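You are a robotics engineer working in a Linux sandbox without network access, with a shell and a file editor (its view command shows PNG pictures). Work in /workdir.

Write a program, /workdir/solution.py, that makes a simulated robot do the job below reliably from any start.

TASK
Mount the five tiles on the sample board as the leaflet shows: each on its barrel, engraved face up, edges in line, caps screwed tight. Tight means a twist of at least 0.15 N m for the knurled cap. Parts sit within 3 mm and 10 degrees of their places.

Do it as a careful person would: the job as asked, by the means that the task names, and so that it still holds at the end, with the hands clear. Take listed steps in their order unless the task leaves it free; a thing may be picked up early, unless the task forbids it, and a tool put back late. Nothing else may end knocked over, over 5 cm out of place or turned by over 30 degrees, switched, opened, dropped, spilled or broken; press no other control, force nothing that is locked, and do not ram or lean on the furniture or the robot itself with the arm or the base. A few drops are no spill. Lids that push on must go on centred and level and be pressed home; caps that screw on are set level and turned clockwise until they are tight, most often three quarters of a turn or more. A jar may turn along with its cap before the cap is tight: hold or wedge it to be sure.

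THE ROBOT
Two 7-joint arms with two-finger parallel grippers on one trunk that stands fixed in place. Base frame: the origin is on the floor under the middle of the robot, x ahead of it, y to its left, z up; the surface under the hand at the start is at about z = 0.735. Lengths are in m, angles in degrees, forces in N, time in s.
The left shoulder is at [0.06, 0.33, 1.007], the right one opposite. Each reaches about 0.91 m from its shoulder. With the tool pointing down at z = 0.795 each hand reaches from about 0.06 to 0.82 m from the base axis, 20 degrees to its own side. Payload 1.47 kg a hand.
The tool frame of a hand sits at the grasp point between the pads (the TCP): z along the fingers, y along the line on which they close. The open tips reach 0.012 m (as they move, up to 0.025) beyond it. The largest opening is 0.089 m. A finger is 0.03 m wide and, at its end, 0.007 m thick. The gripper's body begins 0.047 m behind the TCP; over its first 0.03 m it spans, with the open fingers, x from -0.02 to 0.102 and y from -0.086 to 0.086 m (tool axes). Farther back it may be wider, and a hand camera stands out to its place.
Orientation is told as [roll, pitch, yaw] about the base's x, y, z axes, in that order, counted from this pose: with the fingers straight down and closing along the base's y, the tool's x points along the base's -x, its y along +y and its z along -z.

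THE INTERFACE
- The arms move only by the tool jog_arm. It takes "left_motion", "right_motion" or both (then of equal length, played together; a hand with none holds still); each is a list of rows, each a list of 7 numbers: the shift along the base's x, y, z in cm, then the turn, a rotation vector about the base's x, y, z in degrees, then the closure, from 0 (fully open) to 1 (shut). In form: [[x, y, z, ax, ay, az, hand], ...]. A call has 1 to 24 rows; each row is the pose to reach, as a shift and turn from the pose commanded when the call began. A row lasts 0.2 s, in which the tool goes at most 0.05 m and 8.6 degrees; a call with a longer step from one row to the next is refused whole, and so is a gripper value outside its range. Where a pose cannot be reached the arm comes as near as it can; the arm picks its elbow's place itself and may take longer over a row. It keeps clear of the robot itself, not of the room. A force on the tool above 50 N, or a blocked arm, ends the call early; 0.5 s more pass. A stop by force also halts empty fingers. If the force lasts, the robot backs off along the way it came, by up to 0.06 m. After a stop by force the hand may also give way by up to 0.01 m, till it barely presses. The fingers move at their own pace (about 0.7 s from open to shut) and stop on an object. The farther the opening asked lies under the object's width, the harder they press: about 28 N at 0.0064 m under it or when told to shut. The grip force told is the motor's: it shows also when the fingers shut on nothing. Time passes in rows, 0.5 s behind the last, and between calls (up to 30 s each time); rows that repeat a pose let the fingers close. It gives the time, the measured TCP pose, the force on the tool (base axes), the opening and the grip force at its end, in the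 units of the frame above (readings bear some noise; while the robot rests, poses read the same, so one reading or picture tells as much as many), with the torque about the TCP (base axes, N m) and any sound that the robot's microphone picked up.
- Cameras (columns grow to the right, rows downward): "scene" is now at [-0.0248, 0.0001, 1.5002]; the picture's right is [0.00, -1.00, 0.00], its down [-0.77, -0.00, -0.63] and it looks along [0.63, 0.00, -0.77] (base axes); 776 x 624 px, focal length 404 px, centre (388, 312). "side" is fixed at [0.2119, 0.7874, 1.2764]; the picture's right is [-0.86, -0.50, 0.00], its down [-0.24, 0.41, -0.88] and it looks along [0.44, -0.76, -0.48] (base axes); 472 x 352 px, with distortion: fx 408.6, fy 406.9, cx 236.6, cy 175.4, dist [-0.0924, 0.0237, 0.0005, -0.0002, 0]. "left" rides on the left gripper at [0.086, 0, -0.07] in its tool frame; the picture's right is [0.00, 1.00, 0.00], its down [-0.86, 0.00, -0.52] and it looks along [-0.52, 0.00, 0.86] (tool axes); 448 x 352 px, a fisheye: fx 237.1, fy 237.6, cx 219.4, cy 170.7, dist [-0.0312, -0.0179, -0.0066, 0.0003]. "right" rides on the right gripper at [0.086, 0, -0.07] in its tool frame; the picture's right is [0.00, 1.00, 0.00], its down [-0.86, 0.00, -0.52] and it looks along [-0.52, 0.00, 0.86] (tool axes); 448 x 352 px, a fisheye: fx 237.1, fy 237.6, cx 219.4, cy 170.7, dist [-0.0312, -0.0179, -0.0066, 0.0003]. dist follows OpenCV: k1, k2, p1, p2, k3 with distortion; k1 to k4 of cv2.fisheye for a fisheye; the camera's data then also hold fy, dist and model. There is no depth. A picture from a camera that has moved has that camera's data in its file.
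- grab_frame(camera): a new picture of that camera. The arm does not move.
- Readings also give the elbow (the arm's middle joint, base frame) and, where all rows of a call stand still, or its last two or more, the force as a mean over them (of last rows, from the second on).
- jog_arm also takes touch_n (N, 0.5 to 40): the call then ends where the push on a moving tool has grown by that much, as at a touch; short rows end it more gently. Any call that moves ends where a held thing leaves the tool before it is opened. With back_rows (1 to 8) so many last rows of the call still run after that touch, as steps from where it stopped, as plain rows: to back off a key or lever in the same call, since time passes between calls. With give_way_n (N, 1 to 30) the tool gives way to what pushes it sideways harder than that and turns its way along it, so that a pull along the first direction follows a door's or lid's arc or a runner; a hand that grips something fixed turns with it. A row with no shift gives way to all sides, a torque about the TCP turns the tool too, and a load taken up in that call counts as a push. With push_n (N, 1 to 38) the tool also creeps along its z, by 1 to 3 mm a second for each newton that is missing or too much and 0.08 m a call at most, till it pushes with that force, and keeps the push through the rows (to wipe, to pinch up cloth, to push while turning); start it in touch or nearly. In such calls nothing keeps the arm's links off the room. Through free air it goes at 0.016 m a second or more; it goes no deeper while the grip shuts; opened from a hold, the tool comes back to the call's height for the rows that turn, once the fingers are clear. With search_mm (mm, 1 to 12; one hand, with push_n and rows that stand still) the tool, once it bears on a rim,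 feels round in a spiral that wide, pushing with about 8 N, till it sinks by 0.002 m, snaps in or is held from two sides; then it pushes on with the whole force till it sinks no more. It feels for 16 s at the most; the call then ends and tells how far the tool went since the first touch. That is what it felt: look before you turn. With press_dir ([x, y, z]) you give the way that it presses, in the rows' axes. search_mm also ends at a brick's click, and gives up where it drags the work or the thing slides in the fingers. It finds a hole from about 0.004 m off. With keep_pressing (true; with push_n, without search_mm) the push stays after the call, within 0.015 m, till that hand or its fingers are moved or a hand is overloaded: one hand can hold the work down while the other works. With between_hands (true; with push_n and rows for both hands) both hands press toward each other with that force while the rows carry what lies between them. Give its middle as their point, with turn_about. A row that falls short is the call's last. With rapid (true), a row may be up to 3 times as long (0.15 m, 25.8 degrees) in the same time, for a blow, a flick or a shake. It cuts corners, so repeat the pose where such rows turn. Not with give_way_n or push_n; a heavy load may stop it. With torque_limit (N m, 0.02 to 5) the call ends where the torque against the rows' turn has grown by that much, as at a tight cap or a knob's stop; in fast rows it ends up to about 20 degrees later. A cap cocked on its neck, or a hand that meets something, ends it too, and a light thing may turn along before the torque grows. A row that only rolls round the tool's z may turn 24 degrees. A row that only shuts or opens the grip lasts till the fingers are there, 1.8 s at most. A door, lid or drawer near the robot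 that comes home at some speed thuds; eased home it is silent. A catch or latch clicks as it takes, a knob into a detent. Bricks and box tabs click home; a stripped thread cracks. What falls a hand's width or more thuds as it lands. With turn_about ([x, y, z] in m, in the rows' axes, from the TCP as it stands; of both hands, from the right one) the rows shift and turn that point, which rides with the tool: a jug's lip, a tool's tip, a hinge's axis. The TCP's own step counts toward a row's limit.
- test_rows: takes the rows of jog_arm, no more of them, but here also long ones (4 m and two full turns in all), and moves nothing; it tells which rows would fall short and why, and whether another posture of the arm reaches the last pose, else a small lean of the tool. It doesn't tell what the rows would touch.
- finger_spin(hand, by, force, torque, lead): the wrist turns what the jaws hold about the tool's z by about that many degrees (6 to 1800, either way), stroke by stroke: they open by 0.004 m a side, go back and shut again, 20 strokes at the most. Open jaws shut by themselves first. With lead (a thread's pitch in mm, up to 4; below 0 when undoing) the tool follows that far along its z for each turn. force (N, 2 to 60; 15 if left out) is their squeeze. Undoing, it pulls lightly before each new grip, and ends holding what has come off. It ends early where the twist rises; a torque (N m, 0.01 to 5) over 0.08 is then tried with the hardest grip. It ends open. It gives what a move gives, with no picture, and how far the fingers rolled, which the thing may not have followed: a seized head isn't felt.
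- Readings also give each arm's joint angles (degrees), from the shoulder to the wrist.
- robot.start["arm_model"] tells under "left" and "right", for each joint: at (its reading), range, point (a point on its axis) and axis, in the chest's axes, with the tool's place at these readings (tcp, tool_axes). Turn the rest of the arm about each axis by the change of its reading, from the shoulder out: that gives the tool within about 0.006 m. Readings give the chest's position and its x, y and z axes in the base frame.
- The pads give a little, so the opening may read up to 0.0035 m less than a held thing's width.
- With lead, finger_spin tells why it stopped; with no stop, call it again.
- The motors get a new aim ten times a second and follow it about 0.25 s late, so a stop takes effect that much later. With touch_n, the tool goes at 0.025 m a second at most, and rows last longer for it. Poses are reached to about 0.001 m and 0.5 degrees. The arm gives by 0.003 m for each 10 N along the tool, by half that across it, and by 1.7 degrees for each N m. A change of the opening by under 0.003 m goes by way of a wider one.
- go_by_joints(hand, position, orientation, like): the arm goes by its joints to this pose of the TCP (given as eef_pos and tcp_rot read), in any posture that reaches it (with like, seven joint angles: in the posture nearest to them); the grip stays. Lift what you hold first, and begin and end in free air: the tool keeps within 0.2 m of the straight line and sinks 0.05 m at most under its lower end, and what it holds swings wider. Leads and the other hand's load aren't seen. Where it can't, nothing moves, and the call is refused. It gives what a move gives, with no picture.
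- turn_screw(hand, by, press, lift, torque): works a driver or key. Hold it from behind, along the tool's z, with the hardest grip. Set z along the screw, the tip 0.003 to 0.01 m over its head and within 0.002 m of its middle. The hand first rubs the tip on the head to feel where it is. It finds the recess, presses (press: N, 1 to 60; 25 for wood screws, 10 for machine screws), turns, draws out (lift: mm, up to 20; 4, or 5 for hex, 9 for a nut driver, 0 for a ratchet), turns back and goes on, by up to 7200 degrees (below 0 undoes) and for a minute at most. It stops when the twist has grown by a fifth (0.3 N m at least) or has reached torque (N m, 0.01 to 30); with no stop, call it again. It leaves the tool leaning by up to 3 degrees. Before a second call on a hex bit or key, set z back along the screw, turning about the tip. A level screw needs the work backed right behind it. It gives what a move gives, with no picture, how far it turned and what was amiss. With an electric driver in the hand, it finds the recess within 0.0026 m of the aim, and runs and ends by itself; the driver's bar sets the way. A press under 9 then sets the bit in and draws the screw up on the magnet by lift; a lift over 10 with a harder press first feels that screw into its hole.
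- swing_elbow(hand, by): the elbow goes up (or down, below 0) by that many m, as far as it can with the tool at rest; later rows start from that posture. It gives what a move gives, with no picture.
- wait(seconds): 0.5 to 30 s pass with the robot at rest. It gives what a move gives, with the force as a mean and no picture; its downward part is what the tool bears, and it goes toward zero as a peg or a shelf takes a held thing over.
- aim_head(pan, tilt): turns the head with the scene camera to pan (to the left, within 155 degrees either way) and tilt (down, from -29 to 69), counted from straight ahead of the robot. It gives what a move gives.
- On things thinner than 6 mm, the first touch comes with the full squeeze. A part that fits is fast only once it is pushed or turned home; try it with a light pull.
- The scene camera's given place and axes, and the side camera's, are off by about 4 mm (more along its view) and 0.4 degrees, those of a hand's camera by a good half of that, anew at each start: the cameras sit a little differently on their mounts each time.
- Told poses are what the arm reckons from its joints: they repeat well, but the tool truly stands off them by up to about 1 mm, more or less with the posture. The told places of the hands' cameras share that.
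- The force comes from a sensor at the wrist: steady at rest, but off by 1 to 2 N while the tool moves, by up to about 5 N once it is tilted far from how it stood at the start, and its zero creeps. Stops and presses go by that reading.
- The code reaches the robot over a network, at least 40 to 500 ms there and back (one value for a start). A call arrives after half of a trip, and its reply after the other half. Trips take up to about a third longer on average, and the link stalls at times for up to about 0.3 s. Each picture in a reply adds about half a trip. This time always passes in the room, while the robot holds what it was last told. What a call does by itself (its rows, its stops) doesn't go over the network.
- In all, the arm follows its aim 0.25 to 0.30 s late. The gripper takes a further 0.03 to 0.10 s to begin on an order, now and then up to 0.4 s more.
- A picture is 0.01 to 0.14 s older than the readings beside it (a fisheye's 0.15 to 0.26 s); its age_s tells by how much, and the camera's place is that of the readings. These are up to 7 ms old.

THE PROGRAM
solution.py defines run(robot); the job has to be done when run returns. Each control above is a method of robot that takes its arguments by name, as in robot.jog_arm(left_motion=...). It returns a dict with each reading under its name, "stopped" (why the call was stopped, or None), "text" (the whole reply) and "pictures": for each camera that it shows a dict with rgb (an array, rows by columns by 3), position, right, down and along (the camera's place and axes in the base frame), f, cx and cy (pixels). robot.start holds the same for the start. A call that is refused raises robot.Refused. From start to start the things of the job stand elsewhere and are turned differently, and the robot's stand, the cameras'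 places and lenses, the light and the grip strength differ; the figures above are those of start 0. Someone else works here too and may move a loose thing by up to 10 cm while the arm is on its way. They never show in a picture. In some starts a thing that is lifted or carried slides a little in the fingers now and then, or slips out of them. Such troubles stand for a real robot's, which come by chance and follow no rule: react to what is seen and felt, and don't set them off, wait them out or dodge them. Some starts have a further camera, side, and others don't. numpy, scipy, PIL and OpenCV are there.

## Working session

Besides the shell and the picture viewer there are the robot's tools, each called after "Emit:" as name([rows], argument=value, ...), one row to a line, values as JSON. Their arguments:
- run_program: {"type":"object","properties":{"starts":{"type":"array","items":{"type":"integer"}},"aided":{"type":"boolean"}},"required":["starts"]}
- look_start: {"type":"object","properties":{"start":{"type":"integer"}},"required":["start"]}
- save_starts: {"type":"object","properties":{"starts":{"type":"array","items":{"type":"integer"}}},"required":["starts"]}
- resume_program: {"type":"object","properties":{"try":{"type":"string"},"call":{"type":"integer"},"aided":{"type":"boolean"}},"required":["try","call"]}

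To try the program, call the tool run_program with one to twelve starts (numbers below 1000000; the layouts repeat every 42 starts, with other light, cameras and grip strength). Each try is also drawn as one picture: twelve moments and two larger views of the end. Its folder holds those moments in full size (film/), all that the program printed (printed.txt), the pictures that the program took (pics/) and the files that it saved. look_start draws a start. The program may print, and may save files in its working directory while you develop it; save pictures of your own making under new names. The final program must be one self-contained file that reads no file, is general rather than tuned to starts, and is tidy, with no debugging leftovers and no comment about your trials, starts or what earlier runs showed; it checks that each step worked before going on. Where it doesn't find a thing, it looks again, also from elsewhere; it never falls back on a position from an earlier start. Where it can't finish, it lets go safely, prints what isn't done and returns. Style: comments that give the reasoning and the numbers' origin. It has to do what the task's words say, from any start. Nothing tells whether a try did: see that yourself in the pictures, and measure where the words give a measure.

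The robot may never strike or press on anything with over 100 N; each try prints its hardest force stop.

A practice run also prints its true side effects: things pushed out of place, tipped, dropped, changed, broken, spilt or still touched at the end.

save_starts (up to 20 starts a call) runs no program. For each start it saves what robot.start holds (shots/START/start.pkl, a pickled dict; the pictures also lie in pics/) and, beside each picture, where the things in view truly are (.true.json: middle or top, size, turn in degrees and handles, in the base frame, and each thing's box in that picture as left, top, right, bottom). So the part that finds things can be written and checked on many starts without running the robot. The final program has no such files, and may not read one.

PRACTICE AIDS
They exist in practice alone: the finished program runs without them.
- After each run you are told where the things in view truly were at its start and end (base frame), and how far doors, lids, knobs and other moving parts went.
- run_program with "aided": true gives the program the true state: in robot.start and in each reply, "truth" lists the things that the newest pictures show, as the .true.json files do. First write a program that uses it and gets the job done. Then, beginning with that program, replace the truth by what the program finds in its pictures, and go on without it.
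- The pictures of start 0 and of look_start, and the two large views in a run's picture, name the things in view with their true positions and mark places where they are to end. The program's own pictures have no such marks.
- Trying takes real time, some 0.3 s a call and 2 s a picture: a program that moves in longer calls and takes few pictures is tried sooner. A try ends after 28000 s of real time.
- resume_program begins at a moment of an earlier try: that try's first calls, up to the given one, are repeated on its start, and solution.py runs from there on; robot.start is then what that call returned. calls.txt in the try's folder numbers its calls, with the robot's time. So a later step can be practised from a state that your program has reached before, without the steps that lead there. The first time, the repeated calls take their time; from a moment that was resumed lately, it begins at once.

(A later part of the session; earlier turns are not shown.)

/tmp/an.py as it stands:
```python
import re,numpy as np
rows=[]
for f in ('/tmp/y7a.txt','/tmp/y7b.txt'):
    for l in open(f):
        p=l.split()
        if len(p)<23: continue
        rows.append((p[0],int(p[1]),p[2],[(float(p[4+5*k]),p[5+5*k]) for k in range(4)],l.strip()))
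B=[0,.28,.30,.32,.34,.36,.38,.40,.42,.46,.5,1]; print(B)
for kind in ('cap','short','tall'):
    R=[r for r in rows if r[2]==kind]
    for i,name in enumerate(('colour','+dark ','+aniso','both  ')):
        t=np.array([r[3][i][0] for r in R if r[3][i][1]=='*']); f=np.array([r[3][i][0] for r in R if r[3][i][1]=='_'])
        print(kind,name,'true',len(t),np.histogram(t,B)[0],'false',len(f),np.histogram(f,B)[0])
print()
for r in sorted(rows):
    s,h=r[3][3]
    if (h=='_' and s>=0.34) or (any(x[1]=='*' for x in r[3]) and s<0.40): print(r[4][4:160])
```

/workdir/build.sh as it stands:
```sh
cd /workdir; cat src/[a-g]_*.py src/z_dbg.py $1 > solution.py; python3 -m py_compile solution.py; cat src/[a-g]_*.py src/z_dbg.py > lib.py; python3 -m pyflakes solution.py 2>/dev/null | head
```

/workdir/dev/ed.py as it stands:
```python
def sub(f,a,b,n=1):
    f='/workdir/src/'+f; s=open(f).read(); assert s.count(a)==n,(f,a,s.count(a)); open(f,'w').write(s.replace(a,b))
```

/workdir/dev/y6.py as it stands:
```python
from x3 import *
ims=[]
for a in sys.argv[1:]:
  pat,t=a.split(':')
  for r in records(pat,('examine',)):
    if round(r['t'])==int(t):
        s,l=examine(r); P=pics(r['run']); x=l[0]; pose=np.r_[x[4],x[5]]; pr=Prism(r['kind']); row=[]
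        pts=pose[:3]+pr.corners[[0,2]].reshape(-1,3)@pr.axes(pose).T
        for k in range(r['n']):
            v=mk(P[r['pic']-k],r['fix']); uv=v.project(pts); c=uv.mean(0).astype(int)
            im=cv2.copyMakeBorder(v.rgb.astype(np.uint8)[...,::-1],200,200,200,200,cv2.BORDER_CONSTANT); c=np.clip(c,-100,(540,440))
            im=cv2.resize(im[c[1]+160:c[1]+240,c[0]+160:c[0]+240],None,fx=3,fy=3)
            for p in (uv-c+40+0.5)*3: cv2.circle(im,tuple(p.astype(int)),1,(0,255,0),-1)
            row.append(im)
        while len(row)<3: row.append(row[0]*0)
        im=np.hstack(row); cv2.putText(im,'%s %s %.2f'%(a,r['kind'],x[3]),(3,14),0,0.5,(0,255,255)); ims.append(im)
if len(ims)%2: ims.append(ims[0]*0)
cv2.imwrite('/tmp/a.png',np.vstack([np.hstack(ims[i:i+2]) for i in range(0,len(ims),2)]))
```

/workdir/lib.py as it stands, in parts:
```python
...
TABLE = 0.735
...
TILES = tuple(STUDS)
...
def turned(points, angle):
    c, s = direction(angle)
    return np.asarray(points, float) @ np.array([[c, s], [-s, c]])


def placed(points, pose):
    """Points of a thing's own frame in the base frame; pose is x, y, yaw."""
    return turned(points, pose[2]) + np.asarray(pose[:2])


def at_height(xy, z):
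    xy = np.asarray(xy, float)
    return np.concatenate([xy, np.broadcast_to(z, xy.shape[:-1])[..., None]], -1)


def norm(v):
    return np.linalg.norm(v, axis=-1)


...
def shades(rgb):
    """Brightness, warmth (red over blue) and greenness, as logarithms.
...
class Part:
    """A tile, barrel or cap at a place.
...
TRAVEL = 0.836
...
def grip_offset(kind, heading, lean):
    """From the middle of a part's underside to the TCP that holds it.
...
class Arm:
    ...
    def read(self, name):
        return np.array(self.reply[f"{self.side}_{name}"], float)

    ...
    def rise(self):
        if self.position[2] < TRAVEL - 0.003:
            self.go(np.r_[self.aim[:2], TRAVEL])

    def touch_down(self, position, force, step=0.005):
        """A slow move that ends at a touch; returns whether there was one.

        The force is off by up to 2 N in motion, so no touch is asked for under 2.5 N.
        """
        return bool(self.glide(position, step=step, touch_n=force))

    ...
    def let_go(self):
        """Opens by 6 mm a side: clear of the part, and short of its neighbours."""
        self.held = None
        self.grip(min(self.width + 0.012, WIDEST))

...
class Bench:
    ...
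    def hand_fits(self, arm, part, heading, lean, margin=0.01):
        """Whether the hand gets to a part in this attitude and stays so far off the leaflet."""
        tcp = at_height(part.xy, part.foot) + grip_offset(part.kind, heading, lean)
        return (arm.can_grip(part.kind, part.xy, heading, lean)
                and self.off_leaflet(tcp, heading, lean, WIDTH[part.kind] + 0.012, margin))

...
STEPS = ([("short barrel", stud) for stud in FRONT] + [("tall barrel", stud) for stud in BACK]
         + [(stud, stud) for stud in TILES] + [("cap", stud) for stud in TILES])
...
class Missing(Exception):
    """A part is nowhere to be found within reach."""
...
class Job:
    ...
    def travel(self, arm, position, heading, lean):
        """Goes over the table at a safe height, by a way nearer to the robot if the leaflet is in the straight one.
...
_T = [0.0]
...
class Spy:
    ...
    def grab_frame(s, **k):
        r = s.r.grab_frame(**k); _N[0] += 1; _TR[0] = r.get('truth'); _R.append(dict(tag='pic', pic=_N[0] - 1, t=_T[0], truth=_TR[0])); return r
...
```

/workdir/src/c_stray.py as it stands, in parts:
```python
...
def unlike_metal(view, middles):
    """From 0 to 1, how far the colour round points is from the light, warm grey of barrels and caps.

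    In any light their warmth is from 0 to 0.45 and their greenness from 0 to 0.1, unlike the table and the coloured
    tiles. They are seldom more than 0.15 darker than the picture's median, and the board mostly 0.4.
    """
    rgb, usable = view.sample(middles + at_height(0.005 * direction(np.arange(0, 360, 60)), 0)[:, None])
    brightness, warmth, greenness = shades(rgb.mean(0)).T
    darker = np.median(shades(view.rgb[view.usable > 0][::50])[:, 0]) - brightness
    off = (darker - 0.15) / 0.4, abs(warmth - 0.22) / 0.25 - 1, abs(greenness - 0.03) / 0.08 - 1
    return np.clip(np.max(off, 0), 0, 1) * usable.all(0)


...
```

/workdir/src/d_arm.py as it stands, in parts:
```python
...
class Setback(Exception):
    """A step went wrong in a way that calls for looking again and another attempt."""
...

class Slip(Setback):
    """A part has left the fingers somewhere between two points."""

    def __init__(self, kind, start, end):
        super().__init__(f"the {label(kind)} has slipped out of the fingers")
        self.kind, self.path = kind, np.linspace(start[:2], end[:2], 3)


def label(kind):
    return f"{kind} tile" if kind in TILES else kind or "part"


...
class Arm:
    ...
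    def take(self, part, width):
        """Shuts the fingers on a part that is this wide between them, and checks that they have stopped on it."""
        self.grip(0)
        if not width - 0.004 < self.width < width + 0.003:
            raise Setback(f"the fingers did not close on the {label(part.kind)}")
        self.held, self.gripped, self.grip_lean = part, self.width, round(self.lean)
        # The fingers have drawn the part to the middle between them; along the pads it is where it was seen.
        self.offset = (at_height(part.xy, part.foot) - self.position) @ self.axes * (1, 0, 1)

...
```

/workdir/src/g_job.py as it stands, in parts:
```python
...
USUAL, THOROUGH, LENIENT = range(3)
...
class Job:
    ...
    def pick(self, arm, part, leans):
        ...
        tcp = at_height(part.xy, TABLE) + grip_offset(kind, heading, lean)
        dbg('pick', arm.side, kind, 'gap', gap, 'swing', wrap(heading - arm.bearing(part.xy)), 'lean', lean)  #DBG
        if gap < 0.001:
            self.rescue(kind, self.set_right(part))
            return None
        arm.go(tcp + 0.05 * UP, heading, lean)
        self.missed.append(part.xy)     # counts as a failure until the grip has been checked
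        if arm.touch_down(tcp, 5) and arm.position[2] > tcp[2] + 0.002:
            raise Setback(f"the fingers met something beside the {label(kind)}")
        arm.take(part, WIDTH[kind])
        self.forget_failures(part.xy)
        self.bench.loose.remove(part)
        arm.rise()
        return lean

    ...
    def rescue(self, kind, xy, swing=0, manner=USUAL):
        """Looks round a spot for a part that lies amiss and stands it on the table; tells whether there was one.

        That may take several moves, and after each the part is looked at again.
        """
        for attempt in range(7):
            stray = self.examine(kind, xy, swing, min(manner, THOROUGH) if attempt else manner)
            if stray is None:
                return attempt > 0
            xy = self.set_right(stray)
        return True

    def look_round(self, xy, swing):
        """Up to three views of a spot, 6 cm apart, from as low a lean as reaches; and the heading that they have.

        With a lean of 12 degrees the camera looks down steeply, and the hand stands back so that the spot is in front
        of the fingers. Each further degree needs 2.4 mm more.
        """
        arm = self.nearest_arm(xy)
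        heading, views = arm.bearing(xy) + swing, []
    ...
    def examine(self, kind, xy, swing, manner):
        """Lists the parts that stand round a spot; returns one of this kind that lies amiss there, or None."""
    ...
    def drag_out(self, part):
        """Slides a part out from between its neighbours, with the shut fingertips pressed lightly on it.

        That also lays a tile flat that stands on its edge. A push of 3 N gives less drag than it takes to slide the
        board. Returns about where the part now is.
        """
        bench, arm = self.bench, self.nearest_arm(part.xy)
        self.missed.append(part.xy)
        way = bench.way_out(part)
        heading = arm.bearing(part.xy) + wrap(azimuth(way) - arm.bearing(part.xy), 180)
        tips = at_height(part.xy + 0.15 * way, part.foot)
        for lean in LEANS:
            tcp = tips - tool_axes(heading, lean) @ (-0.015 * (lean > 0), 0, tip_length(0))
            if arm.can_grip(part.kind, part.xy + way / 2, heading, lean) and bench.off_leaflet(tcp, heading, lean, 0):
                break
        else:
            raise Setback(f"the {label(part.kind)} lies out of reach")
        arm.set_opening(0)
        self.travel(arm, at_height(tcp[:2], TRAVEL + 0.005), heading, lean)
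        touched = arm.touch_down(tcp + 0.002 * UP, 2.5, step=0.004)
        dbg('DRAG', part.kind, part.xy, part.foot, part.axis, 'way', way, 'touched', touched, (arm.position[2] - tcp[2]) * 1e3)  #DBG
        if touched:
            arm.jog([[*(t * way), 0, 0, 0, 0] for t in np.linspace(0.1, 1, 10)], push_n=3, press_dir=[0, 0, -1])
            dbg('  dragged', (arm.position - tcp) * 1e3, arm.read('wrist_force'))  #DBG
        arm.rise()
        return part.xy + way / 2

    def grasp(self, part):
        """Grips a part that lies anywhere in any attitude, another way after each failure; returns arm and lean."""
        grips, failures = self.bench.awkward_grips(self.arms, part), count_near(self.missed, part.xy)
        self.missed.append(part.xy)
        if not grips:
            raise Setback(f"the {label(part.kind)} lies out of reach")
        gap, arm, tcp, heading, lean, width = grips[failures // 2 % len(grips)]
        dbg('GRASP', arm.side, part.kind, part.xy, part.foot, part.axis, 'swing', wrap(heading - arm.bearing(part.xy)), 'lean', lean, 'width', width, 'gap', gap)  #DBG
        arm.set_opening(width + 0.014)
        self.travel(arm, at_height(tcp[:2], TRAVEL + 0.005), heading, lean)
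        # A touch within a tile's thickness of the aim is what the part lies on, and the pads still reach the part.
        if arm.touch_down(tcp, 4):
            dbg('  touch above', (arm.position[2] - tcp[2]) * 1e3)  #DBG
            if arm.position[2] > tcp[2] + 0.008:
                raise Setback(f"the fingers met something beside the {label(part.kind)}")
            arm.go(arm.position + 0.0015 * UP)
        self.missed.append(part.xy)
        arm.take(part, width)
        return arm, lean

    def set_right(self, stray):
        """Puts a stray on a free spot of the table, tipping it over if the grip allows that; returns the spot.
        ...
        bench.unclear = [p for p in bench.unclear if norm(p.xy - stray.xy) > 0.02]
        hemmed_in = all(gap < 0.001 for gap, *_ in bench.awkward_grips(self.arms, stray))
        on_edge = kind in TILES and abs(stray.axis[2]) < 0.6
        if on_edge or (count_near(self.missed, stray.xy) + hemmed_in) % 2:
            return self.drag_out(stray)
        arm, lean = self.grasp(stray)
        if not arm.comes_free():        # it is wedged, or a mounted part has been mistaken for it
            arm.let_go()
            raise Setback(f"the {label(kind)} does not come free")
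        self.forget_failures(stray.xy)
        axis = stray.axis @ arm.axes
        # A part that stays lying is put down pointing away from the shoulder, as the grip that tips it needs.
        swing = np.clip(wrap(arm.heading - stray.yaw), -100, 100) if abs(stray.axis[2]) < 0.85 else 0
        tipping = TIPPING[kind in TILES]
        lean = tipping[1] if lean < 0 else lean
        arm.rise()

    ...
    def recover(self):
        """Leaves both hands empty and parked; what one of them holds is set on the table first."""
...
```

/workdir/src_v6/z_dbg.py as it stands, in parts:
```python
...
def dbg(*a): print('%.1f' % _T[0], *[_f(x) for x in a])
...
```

```bash
sleep 120; pgrep -f y8.py; cd /tmp; sed -i "s/('colour','+dark ','+aniso','both  ')/('old  ','new 1','new 2','new 3')/; s/    s,h=r\[3\]\[3\]/    s=min(x[0] for x in r[3][1:]); S=max(x[0] for x in r[3][1:]); h=r[3][3][1]/; s/if (h=='_' and s>=0.34) or (any(x\[1\]=='\*' for x in r\[3\]) and s<0.40)/if (h=='_' and S>=0.31) or (r[3][0][0]>=0.42 and r[3][0][1]=='*' and s<0.39) or S-s>0.06/" an.py; python3 an.py
```

```text
[0, 0.28, 0.3, 0.32, 0.34, 0.36, 0.38, 0.4, 0.42, 0.46, 0.5, 1]
cap old   true 97 [ 0  0  0  1  4  2  0  6  8 17 59] false 74 [ 0  1  3 10  7 18 10 11  8  3  3]
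cap new 1 true 107 [ 3  2  4  7  1  2  5  8 12 24 39] false 64 [16 12 17  6  1  2  1  2  6  0  1]
cap new 2 true 105 [ 2  2  3  8  2  1  3  7 12 24 41] false 66 [13 16 20  5  0  2  1  2  6  0  1]
cap new 3 true 103 [ 0  1  4  8  1  2  3  7 14 25 38] false 68 [16 19 15  5  0  2  2  2  6  0  1]
short old   true 27 [ 1  0  0  0  0  0  3  6  0  0 17] false 19 [0 0 0 0 2 0 2 2 6 6 1]
short new 1 true 26 [ 0  0  0  0  1  2  5  0  0  0 18] false 20 [6 1 4 4 1 2 0 0 1 1 0]
short new 2 true 26 [ 0  0  0  0  0  2  6  0  0  0 18] false 20 [6 1 4 4 1 3 0 0 1 0 0]
short new 3 true 27 [ 0  0  0  0  0  3  6  0  0  0 18] false 19 [7 1 4 4 1 2 0 0 0 0 0]
tall old   true 24 [ 0  0  0  0  0  0  0  0  0  0 24] false 12 [0 0 0 0 2 1 2 3 3 1 0]
tall new 1 true 26 [ 0  1  0  0  0  0  0  0  0  2 23] false 10 [5 3 0 1 1 0 0 0 0 0 0]
tall new 2 true 27 [ 1  1  0  0  0  0  0  0  0  2 23] false 9 [4 1 0 1 1 2 0 0 0 0 0]
tall new 3 true 26 [ 0  1  0  0  1  0  0  0  0  1 23] false 10 [5 3 0 1 1 0 0 0 0 0 0]

start186 228 tall | 0.37 _ 0.746 90 | 0.57 * 0.750  1 | 0.34 _ 0.756 34 | 0.25 _ 0.763  0 T []
start186 739 cap | 0.40 _ 0.745 47 | 0.27 _ 0.784 90 | 0.40 * 0.747  9 | 0.44 * 0.744  7 T []
start188 1232 cap | 0.55 _ 0.746 90 | 0.45 _ 0.747 90 | 0.45 _ 0.745 90 | 0.45 _ 0.746 90 T []
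start188 1348 cap | 0.36 _ 0.757 90 | 0.32 _ 0.760 90 | 0.31 _ 0.759 90 | 0.32 _ 0.759 90 T []
start188 1361 cap | 0.36 _ 0.761 90 | 0.32 _ 0.759 90 | 0.32 _ 0.758 90 | 0.32 _ 0.759 90 T []
start192 284 tall | 0.34 _ 0.764 90 | 0.49 * 0.762 90 | 0.49 * 0.762 90 | 0.34 * 0.763 17 T [([-29, -13], 0.761, 90)]
start192 1038 cap | 0.36 _ 0.757 90 | 0.49 * 0.748 16 | 0.59 * 0.743 13 | 0.27 _ 0.779 90 T []
start194 270 tall | 0.44 _ 0.745 90 | 0.34 _ 0.745 90 | 0.36 _ 0.745 90 | 0.35 _ 0.745 90 T []
start194 350 tall | 0.71 * 0.764 0 | 0.19 _ 0.798 47 | 0.70 * 0.764  0 | 0.63 * 0.764  0 T [([95, 26], 0.763, 0)]
start194 840 cap | 0.36 _ 0.752 0 | 0.33 _ 0.743 90 | 0.32 _ 0.745 90 | 0.33 _ 0.743 90 T []
start197 68 short | 0.41 _ 0.758 90 | 0.36 _ 0.758 90 | 0.36 _ 0.758 90 | 0.36 _ 0.758 90 T []
start198 187 short | 0.35 _ 0.761 90 | 0.31 _ 0.762 90 | 0.31 _ 0.761 90 | 0.30 _ 0.760 90 T []
start200 1150 cap | 0.55 * 0.739 0 | 0.53 _ 0.739  0 | 0.53 _ 0.739  0 | 0.53 _ 0.739  0 T [([-67, -140], 0.746, 90)]
start202 682 cap | 0.40 * 0.759 90 | 0.32 * 0.759 90 | 0.24 _ 0.757 90 | 0.32 * 0.759 90 T [([-151, -43], 0.76, 90)]
start202 916 cap | 0.40 * 0.759 90 | 0.33 * 0.759 90 | 0.33 * 0.760 90 | 0.24 _ 0.794 90 T [([-152, -44], 0.76, 90)]
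start202 1104 cap | 0.35 _ 0.788 0 | 0.30 * 0.760 90 | 0.31 _ 0.793 90 | 0.29 _ 0.788  0 T [([-152, -43], 0.76, 90)]
start203 739 cap | 0.42 _ 0.793 90 | 0.31 _ 0.762 52 | 0.29 _ 0.781 90 | 0.29 _ 0.781 90 T []
start203 748 cap | 0.46 * 0.747 90 | 0.41 * 0.746 90 | 0.35 * 0.744  0 | 0.41 * 0.747 90 T [([97, -148], 0.746, 90)]
start203 801 cap | 0.41 _ 0.789 90 | 0.28 _ 0.782 90 | 0.33 _ 0.787 55 | 0.25 _ 0.747 90 T []
start203 810 cap | 0.45 * 0.746 90 | 0.32 * 0.744  0 | 0.40 * 0.747 90 | 0.40 * 0.747 90 T [([88, -140], 0.746, 90)]
start203 847 cap | 0.42 _ 0.793 90 | 0.34 _ 0.788 55 | 0.30 _ 0.762 52 | 0.28 _ 0.761 90 T []
start203 891 cap | 0.46 * 0.746 90 | 0.32 * 0.744  0 | 0.42 * 0.746 90 | 0.42 * 0.746 90 T [([88, -140], 0.746, 90)]
start203 915 cap | 0.52 * 0.746 90 | 0.47 * 0.746 90 | 0.30 _ 0.743 90 | 0.47 * 0.746 90 T [([80, -133], 0.746, 90)]
start203 1035 cap | 0.41 * 0.747 90 | 0.36 * 0.747 90 | 0.27 * 0.748 90 | 0.36 * 0.747 90 T [([106, -50], 0.756, 0), ([83, -88], 0.746, 90)]
start203 1161 cap | 0.52 * 0.746 90 | 0.39 * 0.755  0 | 0.47 * 0.746 90 | 0.47 * 0.746 90 T [([106, -50], 0.756, 0), ([83, -87], 0.746, 90)]
start203 1193 cap | 0.53 * 0.745 90 | 0.41 * 0.753 17 | 0.50 * 0.745 90 | 0.41 * 0.753  0 T [([106, -50], 0.756, 0), ([83, -87], 0.746, 90)]
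start203 1363 cap | 0.52 * 0.747 90 | 0.47 * 0.746 90 | 0.47 * 0.746 90 | 0.32 * 0.744  0 T [([84, -88], 0.746, 90)]
start203 1384 cap | 0.33 _ 0.793 90 | 0.38 * 0.748 90 | 0.28 _ 0.793 90 | 0.28 _ 0.788  0 T [([84, -88], 0.746, 90)]
start204 1058 cap | 0.32 _ 0.788 0 | 0.33 _ 0.793 90 | 0.29 _ 0.794 90 | 0.28 _ 0.794 90 T [([-34, 5], 0.777, 122)]
start188 1275 cap | 0.39 _ 0.760 90 | 0.25 _ 0.762 90 | 0.25 _ 0.762 90 | 0.38 _ 0.757 90 T []
start203 1010 cap | 0.33 _ 0.784 90 | 0.31 _ 0.763 90 | 0.31 _ 0.763 90 | 0.30 _ 0.763 90 T [([-68, 5], 0.756, 0)]
start203 1185 cap | 0.32 _ 0.788 0 | 0.31 _ 0.793 90 | 0.29 _ 0.788  0 | 0.29 _ 0.788  0 T [([-68, 6], 0.756, 0)]
start203 1620 cap | 0.33 _ 0.793 90 | 0.30 _ 0.788  0 | 0.30 _ 0.788  0 | 0.31 _ 0.793 90 T [([-68, 6], 0.756, 0)]
start204 142 short | 0.25 * 0.742 0 | 0.48 _ 0.757 22 | 0.43 _ 0.761 26 | 0.25 _ 0.749 90 T []
start205 2269 tall | 0.35 _ 0.764 90 | 0.29 _ 0.782 90 | 0.33 _ 0.781 90 | 0.29 _ 0.767 28 T [([94, 27], 0.763, 0)]
start205 2276 tall | 0.38 _ 0.788 38 | 0.33 _ 0.797 38 | 0.36 _ 0.789 47 | 0.33 _ 0.782 62 T [([94, 27], 0.763, 0)]
start223 200 short | 0.47 _ 0.746 90 | 0.32 _ 0.744  0 | 0.32 _ 0.744  0 | 0.32 _ 0.744  0 T []
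start223 241 short | 0.43 _ 0.746 90 | 0.32 _ 0.745  0 | 0.32 _ 0.745  0 | 0.32 _ 0.745  0 T []
start223 281 short | 0.45 _ 0.746 90 | 0.32 _ 0.743  0 | 0.32 _ 0.743  0 | 0.32 _ 0.743  0 T []
start223 953 cap | 0.39 _ 0.738 0 | 0.38 _ 0.738  0 | 0.38 _ 0.738  0 | 0.38 _ 0.738  0 T []
start223 1238 cap | 0.38 _ 0.738 0 | 0.37 _ 0.738  0 | 0.37 _ 0.738  0 | 0.37 _ 0.738  0 T []
start225 2153 cap | 0.31 _ 0.757 90 | 0.27 * 0.785 90 | 0.27 * 0.785 90 | 0.34 * 0.783 90 T [([-124, -28], 0.782, 90)]
start225 2262 cap | 0.34 _ 0.760 90 | 0.31 _ 0.783 90 | 0.31 _ 0.782 90 | 0.29 _ 0.779  0 T [([-124, -28], 0.782, 90)]
start226 206 short | 0.42 _ 0.762 90 | 0.35 _ 0.762 90 | 0.35 _ 0.761 90 | 0.35 _ 0.762 90 T []
start226 212 short | 0.43 _ 0.759 90 | 0.36 _ 0.759 90 | 0.36 _ 0.759 90 | 0.36 _ 0.759 90 T []
start226 237 short | 0.40 _ 0.760 90 | 0.32 _ 0.761 90 | 0.33 _ 0.759 90 | 0.33 _ 0.759 90 T []
start226 825 cap | 0.46 _ 0.738 0 | 0.44 _ 0.738  0 | 0.44 _ 0.738  0 | 0.44 _ 0.738  0 T []
start226 859 cap | 0.45 _ 0.738 0 | 0.43 _ 0.738  0 | 0.43 _ 0.738  0 | 0.43 _ 0.738  0 T []
start226 896 cap | 0.45 _ 0.738 0 | 0.43 _ 0.738  0 | 0.44 _ 0.738  0 | 0.44 _ 0.738  0 T []
start226 1049 cap | 0.44 _ 0.738 0 | 0.43 _ 0.738  0 | 0.43 _ 0.738  0 | 0.43 _ 0.738  0 T []
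start226 1093 cap | 0.45 _ 0.738 0 | 0.44 _ 0.738  0 | 0.44 _ 0.738  0 | 0.44 _ 0.738  0 T []
start226 1186 cap | 0.42 _ 0.738 0 | 0.41 _ 0.738  0 | 0.41 _ 0.738  0 | 0.41 _ 0.738  0 T []
start226 1219 cap | 0.41 _ 0.738 0 | 0.40 _ 0.738  0 | 0.40 _ 0.738  0 | 0.40 _ 0.738  0 T []
start229 1164 cap | 0.37 _ 0.759 90 | 0.31 _ 0.789  0 | 0.31 _ 0.789  0 | 0.31 _ 0.789  0 T [([76, 11], 0.756, 180)]
start229 1171 cap | 0.37 _ 0.793 90 | 0.31 _ 0.785 90 | 0.29 _ 0.781 90 | 0.30 _ 0.784 90 T [([76, 11], 0.756, 180)]
start229 1640 cap | 0.35 _ 0.793 90 | 0.30 _ 0.790  0 | 0.31 _ 0.790  0 | 0.30 _ 0.790  0 T [([77, 10], 0.756, 180)]
start229 1752 cap | 0.34 _ 0.795 90 | 0.31 _ 0.789  0 | 0.31 _ 0.790  0 | 0.31 _ 0.789  0 T [([77, 10], 0.756, 180)]
start229 1762 cap | 0.37 _ 0.793 90 | 0.27 _ 0.780 90 | 0.31 _ 0.785 90 | 0.27 _ 0.775  0 T [([77, 10], 0.756, 180)]
start231 880 cap | 0.38 _ 0.759 90 | 0.32 _ 0.757 90 | 0.32 _ 0.757 90 | 0.32 _ 0.757 90 T []
start231 1263 cap | 0.37 _ 0.757 90 | 0.34 * 0.763 90 | 0.34 * 0.763 90 | 0.27 _ 0.788  0 T [([-77, -5], 0.76, 90)]
start231 1280 cap | 0.38 _ 0.757 90 | 0.32 _ 0.757 90 | 0.32 _ 0.757 90 | 0.32 _ 0.757 90 T []
start257 1067 cap | 0.41 _ 0.757 90 | 0.36 _ 0.757 90 | 0.36 _ 0.758 90 | 0.36 _ 0.757 90 T []
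start257 1568 cap | 0.46 _ 0.762 90 | 0.28 _ 0.790  0 | 0.31 _ 0.793 90 | 0.28 _ 0.788  0 T []
start257 2010 cap | 0.40 _ 0.763 90 | 0.31 _ 0.774  0 | 0.31 _ 0.775  0 | 0.31 _ 0.774  0 T []
start257 2022 cap | 0.39 _ 0.758 90 | 0.31 _ 0.789  0 | 0.31 _ 0.789  0 | 0.31 _ 0.790  0 T []
start257 2115 cap | 0.45 _ 0.762 90 | 0.28 _ 0.791  0 | 0.31 _ 0.793 90 | 0.30 _ 0.788  0 T []
```

```bash
cd /workdir/dev; python3 y6.py 026_start226:{825,1186} 026_start223:{953,1238} 024_start188:1232 024_start200:1150 024_start203:915 026_start229:1164
```

```text
(no output)
```

View /tmp/a.png

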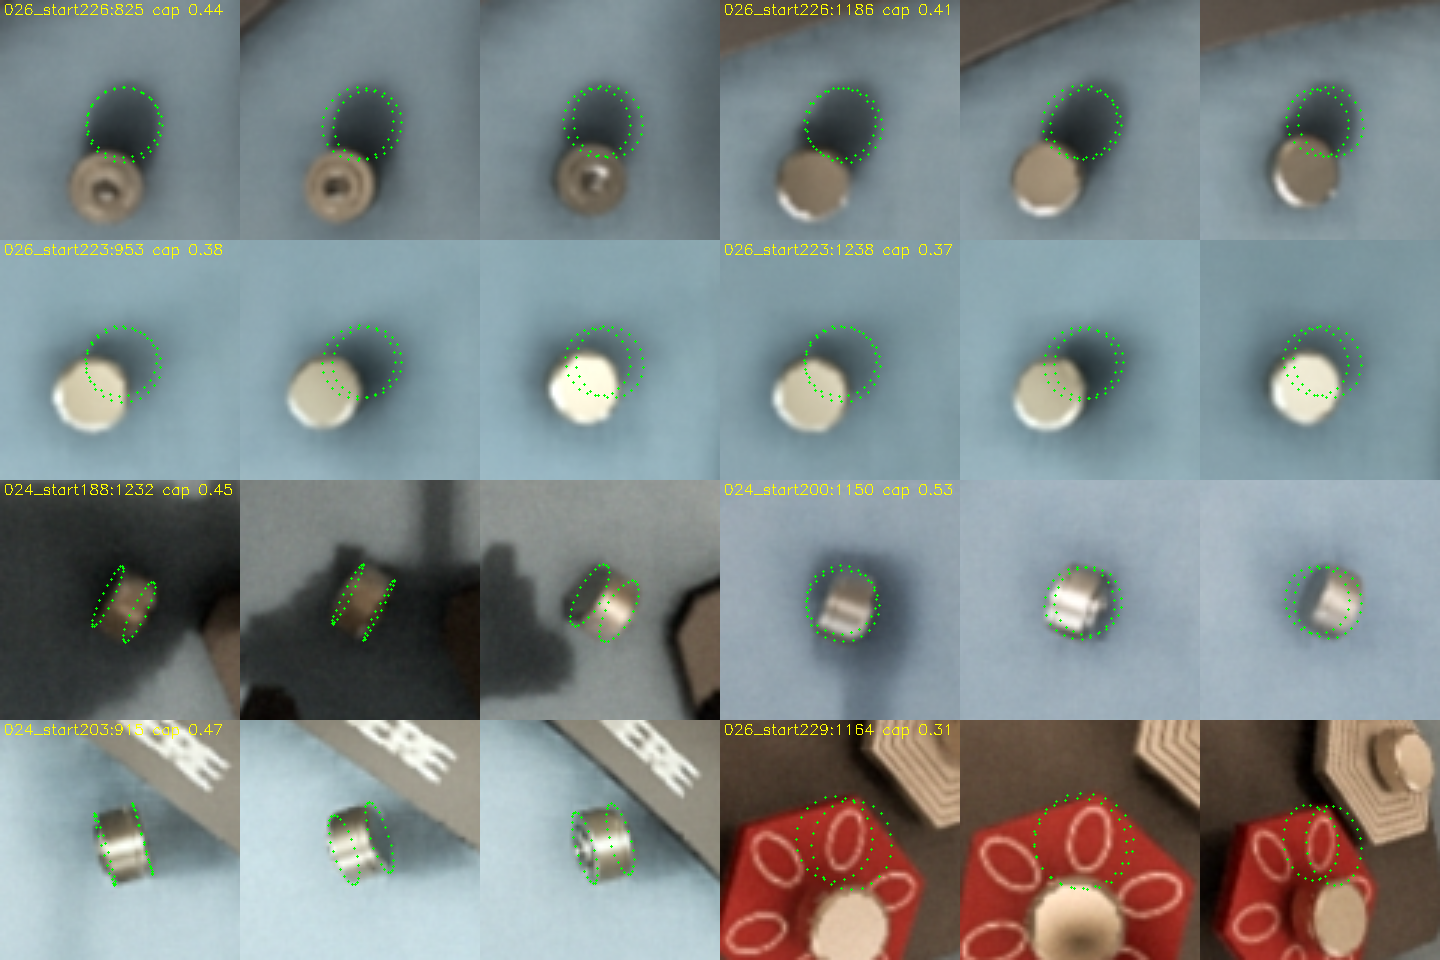

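```bash
cd /workdir/dev && python3 - <<'E'
from ed import sub
sub('c_stray.py','''    brightness, warmth, greenness = shades(rgb.mean(0)).T
''','''    brightness, warmth, greenness = shades(np.average(rgb, 0, usable[..., None] + np.full(3, 1e-6))).T
''')
sub('c_stray.py','''    return np.clip(np.max(off, 0), 0, 1) * usable.all(0)
''','''    return np.where(usable.any(0), np.clip(np.max(off, 0), 0, 1), 0.5)
''')
E
cd ..; sh build.sh
cd dev; export OMP_NUM_THREADS=1 OPENBLAS_NUM_THREADS=1; (nohup python3 y8.py 0 > /tmp/y7a.txt 2>&1 &) ; (nohup python3 y8.py 1 > /tmp/y7b.txt 2>&1 &); sleep 575; wc -l /tmp/y7?.txt
```

```text
  111 /tmp/y7a.txt
  110 /tmp/y7b.txt
  221 total
```

```bash
sleep 100; pgrep -f y8.py; cd /tmp; python3 an.py
```

```text
[0, 0.28, 0.3, 0.32, 0.34, 0.36, 0.38, 0.4, 0.42, 0.46, 0.5, 1]
cap old   true 97 [ 0  0  0  1  4  2  0  6  8 17 59] false 74 [ 0  1  3 10  7 18 10 11  8  3  3]
cap new 1 true 110 [ 7  3  3  6  1  2  5  8 11 24 40] false 61 [36 13  4  2  1  1  2  0  1  0  1]
cap new 2 true 106 [ 5  0  2  9  1  2  2  6 14 26 39] false 65 [42 11  5  2  1  1  1  0  1  0  1]
cap new 3 true 109 [ 6  0  2  8  2  2  4  6 15 25 39] false 62 [40 12  3  3  0  0  1  0  1  1  1]
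short old   true 27 [ 1  0  0  0  0  0  3  6  0  0 17] false 19 [0 0 0 0 2 0 2 2 6 6 1]
short new 1 true 25 [ 0  0  0  0  1  0  5  0  0  0 19] false 21 [9 0 4 2 1 2 1 0 1 1 0]
short new 2 true 27 [ 1  0  0  0  1  1  5  0  0  0 19] false 19 [9 2 2 1 1 2 0 0 1 1 0]
short new 3 true 28 [ 1  0  0  0  1  0  7  0  0  0 19] false 18 [11  1  2  1  1  2  0  0  0  0  0]
tall old   true 24 [ 0  0  0  0  0  0  0  0  0  0 24] false 12 [0 0 0 0 2 1 2 3 3 1 0]
tall new 1 true 26 [ 0  0  0  0  0  0  0  0  0  2 24] false 10 [6 0 1 0 3 0 0 0 0 0 0]
tall new 2 true 26 [ 0  0  0  0  0  0  0  0  0  2 24] false 10 [6 0 0 2 2 0 0 0 0 0 0]
tall new 3 true 25 [ 0  0  0  0  0  0  0  0  0  2 23] false 11 [6 1 1 2 0 1 0 0 0 0 0]

start186 228 tall | 0.37 _ 0.746 90 | 0.57 * 0.750  1 | 0.57 * 0.750  1 | 0.17 _ 0.762  0 T []
start188 1232 cap | 0.55 _ 0.746 90 | 0.45 _ 0.746 90 | 0.45 _ 0.745 90 | 0.45 _ 0.745 90 T []
start192 195 short | 0.38 _ 0.745 90 | 0.26 _ 0.748 90 | 0.18 * 0.739  0 | 0.18 _ 0.739  0 T []
start192 915 cap | 0.64 _ 0.739 8 | 0.58 * 0.742  0 | 0.59 * 0.741  7 | 0.47 _ 0.749 44 T []
start192 1038 cap | 0.36 _ 0.757 90 | 0.60 * 0.744 -3 | 0.49 * 0.747  9 | 0.58 * 0.745  1 T []
start194 270 tall | 0.44 _ 0.745 90 | 0.35 _ 0.747 90 | 0.35 _ 0.747 90 | 0.36 _ 0.744 90 T []
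start194 306 tall | 0.41 _ 0.746 90 | 0.34 _ 0.745 90 | 0.32 _ 0.745 90 | 0.30 _ 0.746 90 T []
start197 68 short | 0.41 _ 0.758 90 | 0.36 _ 0.758 90 | 0.36 _ 0.758 90 | 0.36 _ 0.758 90 T []
start200 161 short | 0.48 _ 0.746 90 | 0.31 _ 0.746 90 | 0.26 _ 0.748 90 | 0.26 _ 0.748 90 T []
start200 1150 cap | 0.55 * 0.739 0 | 0.53 _ 0.739  0 | 0.53 _ 0.739  0 | 0.53 _ 0.739  0 T [([-67, -140], 0.746, 90)]
start202 1104 cap | 0.35 _ 0.788 0 | 0.31 * 0.758 90 | 0.30 _ 0.754 56 | 0.23 _ 0.757 90 T [([-152, -43], 0.76, 90)]
start203 739 cap | 0.42 _ 0.793 90 | 0.31 _ 0.762 53 | 0.27 _ 0.780 90 | 0.31 _ 0.763 52 T []
start203 801 cap | 0.41 _ 0.789 90 | 0.31 _ 0.752 50 | 0.27 _ 0.760 90 | 0.29 _ 0.781 90 T []
start203 847 cap | 0.42 _ 0.793 90 | 0.28 _ 0.782 90 | 0.31 _ 0.762 51 | 0.29 _ 0.753 49 T []
start203 891 cap | 0.46 * 0.746 90 | 0.32 * 0.744  0 | 0.42 * 0.746 90 | 0.42 * 0.746 90 T [([88, -140], 0.746, 90)]
start203 915 cap | 0.52 * 0.746 90 | 0.47 * 0.746 90 | 0.30 _ 0.744 90 | 0.47 * 0.746 90 T [([80, -133], 0.746, 90)]
start203 1161 cap | 0.52 * 0.746 90 | 0.39 * 0.755  0 | 0.47 * 0.746 90 | 0.47 * 0.746 90 T [([106, -50], 0.756, 0), ([83, -87], 0.746, 90)]
start203 1193 cap | 0.53 * 0.745 90 | 0.41 * 0.753  0 | 0.49 * 0.745 90 | 0.49 * 0.745 90 T [([106, -50], 0.756, 0), ([83, -87], 0.746, 90)]
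start203 1384 cap | 0.33 _ 0.793 90 | 0.38 * 0.748 90 | 0.27 _ 0.783 90 | 0.38 * 0.748 90 T [([84, -88], 0.746, 90)]
start204 978 cap | 0.31 _ 0.774 0 | 0.28 * 0.777 10 | 0.19 _ 0.793 90 | 0.19 _ 0.793 90 T [([-34, 6], 0.777, 122)]
start188 1275 cap | 0.39 _ 0.760 90 | 0.38 _ 0.757 90 | 0.37 _ 0.757 90 | 0.38 _ 0.757 90 T []
start203 1010 cap | 0.33 _ 0.784 90 | 0.30 _ 0.763 90 | 0.31 _ 0.763 90 | 0.31 _ 0.763 90 T [([-68, 5], 0.756, 0)]
start204 142 short | 0.25 * 0.742 0 | 0.48 _ 0.757 21 | 0.48 _ 0.757 23 | 0.17 * 0.742  0 T []
start205 2269 tall | 0.35 _ 0.764 90 | 0.31 _ 0.762 90 | 0.33 _ 0.781 90 | 0.32 _ 0.781 90 T [([94, 27], 0.763, 0)]
start205 2276 tall | 0.38 _ 0.788 38 | 0.34 _ 0.765 31 | 0.35 _ 0.766 31 | 0.33 _ 0.788 38 T [([94, 27], 0.763, 0)]
start222 195 short | 0.48 _ 0.746 90 | 0.19 _ 0.739  0 | 0.30 _ 0.746 90 | 0.28 _ 0.746 90 T []
start222 234 short | 0.43 _ 0.746 90 | 0.19 _ 0.740  0 | 0.27 _ 0.746 90 | 0.19 _ 0.740  0 T []
start222 273 short | 0.44 _ 0.746 90 | 0.19 _ 0.744 90 | 0.26 _ 0.746 90 | 0.26 _ 0.746 90 T []
start223 157 short | 0.49 _ 0.746 90 | 0.33 _ 0.746 90 | 0.23 _ 0.746 90 | 0.24 _ 0.746 90 T []
start223 200 short | 0.47 _ 0.746 90 | 0.31 _ 0.746 90 | 0.24 _ 0.743  0 | 0.24 _ 0.745  0 T []
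start224 1118 short | 0.47 _ 0.746 90 | 0.21 _ 0.739  0 | 0.28 _ 0.746 90 | 0.21 _ 0.739  0 T []
start225 1725 cap | 0.39 _ 0.746 90 | 0.32 * 0.783 90 | 0.32 * 0.783 90 | 0.25 * 0.782 90 T [([-124, -28], 0.782, 90)]
start225 2153 cap | 0.31 _ 0.757 90 | 0.27 * 0.785 90 | 0.27 * 0.784 90 | 0.34 * 0.782 90 T [([-124, -28], 0.782, 90)]
start226 206 short | 0.42 _ 0.762 90 | 0.35 _ 0.762 90 | 0.35 _ 0.762 90 | 0.35 _ 0.761 90 T []
start226 212 short | 0.43 _ 0.759 90 | 0.36 _ 0.758 90 | 0.36 _ 0.759 90 | 0.36 _ 0.759 90 T []
start226 237 short | 0.40 _ 0.760 90 | 0.33 _ 0.760 90 | 0.33 _ 0.761 90 | 0.33 _ 0.759 90 T []
start226 1093 cap | 0.45 _ 0.738 0 | 0.31 _ 0.738  0 | 0.31 _ 0.738  0 | 0.31 _ 0.738  0 T []
start231 880 cap | 0.38 _ 0.759 90 | 0.32 _ 0.757 90 | 0.32 _ 0.757 90 | 0.32 _ 0.757 90 T []
start231 1280 cap | 0.38 _ 0.757 90 | 0.32 _ 0.757 90 | 0.32 _ 0.757 90 | 0.32 _ 0.757 90 T []
start257 1067 cap | 0.41 _ 0.757 90 | 0.34 _ 0.757 90 | 0.34 _ 0.757 90 | 0.33 _ 0.757 90 T []
```

```bash
cd /workdir/dev && python3 - <<'E'
from ed import sub
sub('d_arm.py','''class Slip(Setback):
''','''class Miss(Setback):
    """The hand has not got hold of a part."""


class Slip(Setback):
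''')
sub('d_arm.py','''raise Setback(f"the fingers did not close on''','''raise Miss(f"the fingers did not close on''')
sub('g_job.py','''        That may take several moves, and after each the part is looked at again.
        """
        for attempt in range(7):
            stray = self.examine(kind, xy, swing, min(manner, THOROUGH) if attempt else manner)
            if stray is None:
                return attempt > 0
            xy = self.set_right(stray)
        return True
''','''        That may take several moves, and after each the part is looked at again.
        """
        moved = False
        for _ in range(9):
            stray = self.examine(kind, xy, swing, min(manner, THOROUGH) if moved else manner)
            if stray is None:
                break
            try:
                xy, moved = self.set_right(stray), True
            except Miss as why:
                dbg('SETBACK (miss)', why)  #DBG
                print("Setback:", why)
                self.recover()
                xy = stray.xy
        return moved
''')
sub('g_job.py','''        else:
            raise Setback(f"the {label(part.kind)} lies out of reach")''','''        else:
            raise Miss(f"the {label(part.kind)} lies out of reach")''')
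sub('g_job.py','''        if not grips:
            raise Setback(f"the {label(part.kind)} lies out of reach")''','''        if not grips:
            raise Miss(f"the {label(part.kind)} lies out of reach")''')
sub('g_job.py','''                raise Setback(f"the fingers met something beside the {label(part.kind)}")''','''                raise Miss(f"the fingers met something beside the {label(part.kind)}")''')
sub('g_job.py','''            raise Setback(f"the {label(kind)} does not come free")''','''            raise Miss(f"the {label(kind)} does not come free")''')
sub('g_job.py','''            raise Setback(f"the fingers met something beside the {label(kind)}")''','''            raise Miss(f"the fingers met something beside the {label(kind)}")''')
E
cd ..; sh build.sh; cat dev/hook0.py; cat dev/mkhook.py; cat src/z_dbg.py
```

```text
def hook(job):
    robot=job.robot
    b=[t for t in robot.start['truth'] if 'board' in t['name']]
    if b and any(norm(np.array(b[0]['centre'][:2])-c)<0.004 for c in UNDO_BOARDS): return undo_hook(job)
    if not b or not any(norm(np.array(b[0]['centre'][:2])-c)<0.004 for c in DROP_BOARDS): return
    rng=np.random.default_rng(int(abs(robot.start['left_eef_pos'][0])*1e4+robot.start['pictures']['scene']['rgb'][::50,::50].sum()))
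    todo=set(map(tuple,[STEPS[rng.integers(3)],STEPS[3+rng.integers(2)],STEPS[5+rng.integers(3)],STEPS[8+rng.integers(2)],STEPS[10],STEPS[11],STEPS[13]]))
    print('DROP MODE',todo); shift={STEPS[rng.integers(15)]}
    def no_screw(self): self.tight=True
    Screwing.tighten=no_screw
    plain=job.set_on
    def set_on(arm,stud,lean):
        kind=arm.held.kind
        if (kind,stud) in shift:
            shift.clear(); d=np.r_[0.04*direction(rng.random()*360),rng.normal()*4]; job.bench.board=job.bench.board+d; dbg('BOARD SHIFT',d)
        if (kind,stud) in todo:
            todo.remove((kind,stud)); xy=job.bench.stud(stud)
            heading=job.bench.board[2]+job.bench.mounting_turn(arm,kind,stud,lean)
            goal=at_height(xy-0.03*direction(heading)*rng.random(),AIM-0.03*rng.random())
            start=arm.aim; t=min(rng.random()*1.25,1); arm.held=None
            if t<1:
                n=int(max(norm(goal-start)/0.045,3))+1; k=int(t*n)
                arm.reply=robot.jog_arm(**{arm.side+'_motion':[[*(100*(goal-start)*(i+1)/n).tolist(),0,0,0,1.0 if i<k else 1-(WIDTH[kind]+0.02)/WIDEST] for i in range(n)]}); arm.aim=arm.position
            else:
                arm.go(goal,heading,lean); arm.grip(WIDTH[kind]+0.02)
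            robot.wait(seconds=2); robot.grab_frame(camera='scene')
            name={'cap':'knurled cap'}.get(kind,kind+' tile' if kind in TILES else kind)
            dbg('DROPPED',kind,'t',t,[(x['centre'],x['tilt']) for x in _TR[0] if x['name']==name and not any(norm(np.array(x['centre'][:2])-p.xy)<0.015 and (p.kind==kind or p.kind is None) for p in job.bench.loose+job.bench.on_studs())])
            raise Slip(kind,start,arm.position)
        plain(arm,stud,lean)
    job.set_on=set_on

def undo_hook(job):
    rng=np.random.default_rng(int(job.robot.start['pictures']['scene']['rgb'][::50,::50].sum()))
    flips=set(rng.choice(TILES,3,replace=False)); askew={TILES[rng.integers(5)]}; print('UNDO MODE',flips,askew)
    fetch,check,work=job.fetch,job.check_seated,job.work
    def new_fetch(kind,stud,takers,lean):
        if kind in flips:
            flips.remove(kind); p=[p for p in job.bench.loose if p.kind==kind]
            p=p and job.inspect(job.nearest_arm(p[0].xy),p[0])
            if p:
                dbg('FLIP',kind); p.axis=-UP; job.set_right(p); job.robot.grab_frame(camera='scene'); dbg('FLIPPED',[(x['centre'],x['tilt']) for x in _TR[0] if x['name']==kind+' tile'])
        return fetch(kind,stud,takers,lean)
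    def new_check(view,kind,stud):
        e=check(view,kind,stud)
        if kind in askew and job.screwings[stud].tight:
            askew.clear(); dbg('ASKEW',stud); return 15.
        return e
    def new_work():
        work()
        if not job.steps_left():
            dbg('DISMOUNT')
            def undo():
                job.slip=Slip('cap',*map(job.bench.stud,BACK))
                for stud in BACK: job.dismount(stud)
            job.attempt(undo); job.come_clear(); work()
    job.fetch,job.check_seated,job.work=new_fetch,new_check,new_work
"""usage: mkhook.py drop starts -- undo starts  -> dev/hook.py (practice only)"""
import sys,json,glob
def C(a): return [[t for t in json.load(open(glob.glob(f'/workdir/shots/{int(s)%42}/pics/*scene.true.json')[0]))['things'] if 'board' in t['name']][0]['centre'][:2] for s in a]
a=sys.argv[1:]+['--']; i=a.index('--')
open('/workdir/dev/hook.py','w').write('DROP_BOARDS=%r\nUNDO_BOARDS=%r\n'%(C(a[:i]),C([x for x in a[i:] if x!='--']))+open('/workdir/dev/hook0.py').read())


_T = [0.0]
def _f(x):
    if isinstance(x, (float, np.floating)): return '%.3f' % x
    if isinstance(x, np.ndarray): return '[' + ' '.join(('%.4f' if abs(x).max() < 1.2 else '%.2f') % v for v in x.ravel()) + ']'
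    if isinstance(x, (list, tuple)): return '(' + ', '.join(_f(v) for v in x) + ')'
    return str(x)
def dbg(*a): print('%.1f' % _T[0], *[_f(x) for x in a])
def note(arm, *a):
    r = arm.reply; _T[0] = r['time']
    print('   . %.1f' % r['time'], arm.side[0], *a, _f(arm.position), 'h%.0f l%.1f' % (arm.heading, arm.lean), 'w%.4f' % arm.width, 'F', r[arm.side + '_wrist_force'], 'Mz', r[arm.side + '_moment'][2], 'J7', r[arm.side + '_joint angles'][6], r['stopped'] or '')
_R = []; _N = [0]; _TR = [None]
class Spy:
    def __init__(s, r): s.r = r
    def __getattr__(s, k): return getattr(s.r, k)
    def grab_frame(s, **k):
        r = s.r.grab_frame(**k); _N[0] += 1; _TR[0] = r.get('truth'); _R.append(dict(tag='pic', pic=_N[0] - 1, t=_T[0], truth=_TR[0])); return r
def rec(tag, **k): _R.append(dict(tag=tag, pic=_N[0] - 1, t=_T[0], **k))
def finish():
    import pickle; pickle.dump(_R, open('rec.pkl', 'wb')); print(' ' * 4000)
def hook(job): pass
```

```bash
cd /workdir/dev && python3 - <<'E'
s=open('hook0.py').read()
s=s.replace("""    todo=set(map(tuple,[STEPS[rng.integers(3)],STEPS[3+rng.integers(2)],STEPS[5+rng.integers(3)],STEPS[8+rng.integers(2)],STEPS[10],STEPS[11],STEPS[13]]))
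    print('DROP MODE',todo); shift={STEPS[rng.integers(15)]}
""","""    todo=set(map(tuple,[STEPS[rng.integers(5)],STEPS[5+rng.integers(5)],STEPS[11],STEPS[12+rng.integers(2)],STEPS[14]]))
    far={STEPS[rng.choice([2,4,9,14,14,14])]}
    print('DROP MODE',todo,far); shift=set()
    examine=job.examine
    def limited(*a):
        if _T[0]>2300: raise Missing('practice time is up')
        return examine(*a)
    job.examine=limited
""")
s=s.replace("""        if (kind,stud) in todo:
""","""        if (kind,stud) in far:
            far.clear(); sv=job.bench.survey; start=arm.position
            side=np.clip(turned(arm.shoulder[:2]-sv.leaflet[:2],-sv.leaflet[2])[1],-0.18,0.18)*rng.uniform(0.3,1)
            xy=placed((-0.013-0.017*(kind in TILES),side),sv.leaflet); heading=sv.leaflet[2]
            L=[l for l in (36,39,42,45) if job.bench.hand_fits(arm,Part(kind,xy,foot=TABLE+0.012),heading,l,0)]
            dbg('FAR',xy,L)
            if L:
                tcp=at_height(xy,TABLE+0.012)+grip_offset(kind,heading,L[0])
                job.travel(arm,at_height(tcp[:2],TRAVEL+0.005),heading,L[0]); arm.touch_down(tcp,3); arm.let_go(); arm.rise()
                robot.wait(seconds=2); robot.grab_frame(camera='scene')
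                name={'cap':'knurled cap'}.get(kind,kind+' tile' if kind in TILES else kind)
                dbg('DROPPED FAR',kind,[(x['centre'],x['tilt'],turned(np.array(x['centre'][:2])-sv.leaflet[:2],-sv.leaflet[2])) for x in _TR[0] if x['name']==name and norm(np.array(x['centre'][:2])-xy)<0.1])
                raise Slip(kind,start,start)
        if (kind,stud) in todo:
""")
open('hook0.py','w').write(s)
E
cd ..; rm -rf src_v7; cp -r src src_v7; python3 dev/mkhook.py 306 307 308 309 310 311 312 313 314 315 316 -- 317; sh build.sh dev/hook.py; head -c 400 dev/hook.py; cat dev/ev.sh
```

```text
DROP_BOARDS=[[0.467, 0.081], [0.54, 0.145], [0.601, -0.003], [0.679, 0.111], [0.592, 0.187], [0.504, 0.251], [0.61, 0.08], [0.442, 0.211], [0.647, 0.031], [0.567, -0.098], [0.608, 0.203]]
UNDO_BOARDS=[[0.538, 0.096]]
def hook(job):
    robot=job.robot
    b=[t for t in robot.start['truth'] if 'board' in t['name']]
    if b and any(norm(np.array(b[0]['centre'][:2])-c)<0.004 for c in UNDO_BOARDS): r#!/bin/sh
# events of a run: ev.sh RUN [from-time] [to-time]
grep -v '^   \.' /workdir/runs/$1/printed.txt | grep -v -E '^[0-9.]+ (track|SEAT|SEEN|INSERT|STEP|turn|look|pick|EXAMINE|calib|stock)|^Setback|  round|  tile |^ *$' | awk -v a=${2:-0} -v b=${3:-99999} '!(/stray/ && match($0,/score [0-9.]+/) && substr($0,RSTART+6,RLENGTH-6)+0<0.42) && (!($1+0>0) || ($1+0>=a && $1+0<=b))' | cut -c1-${W:-175}
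```

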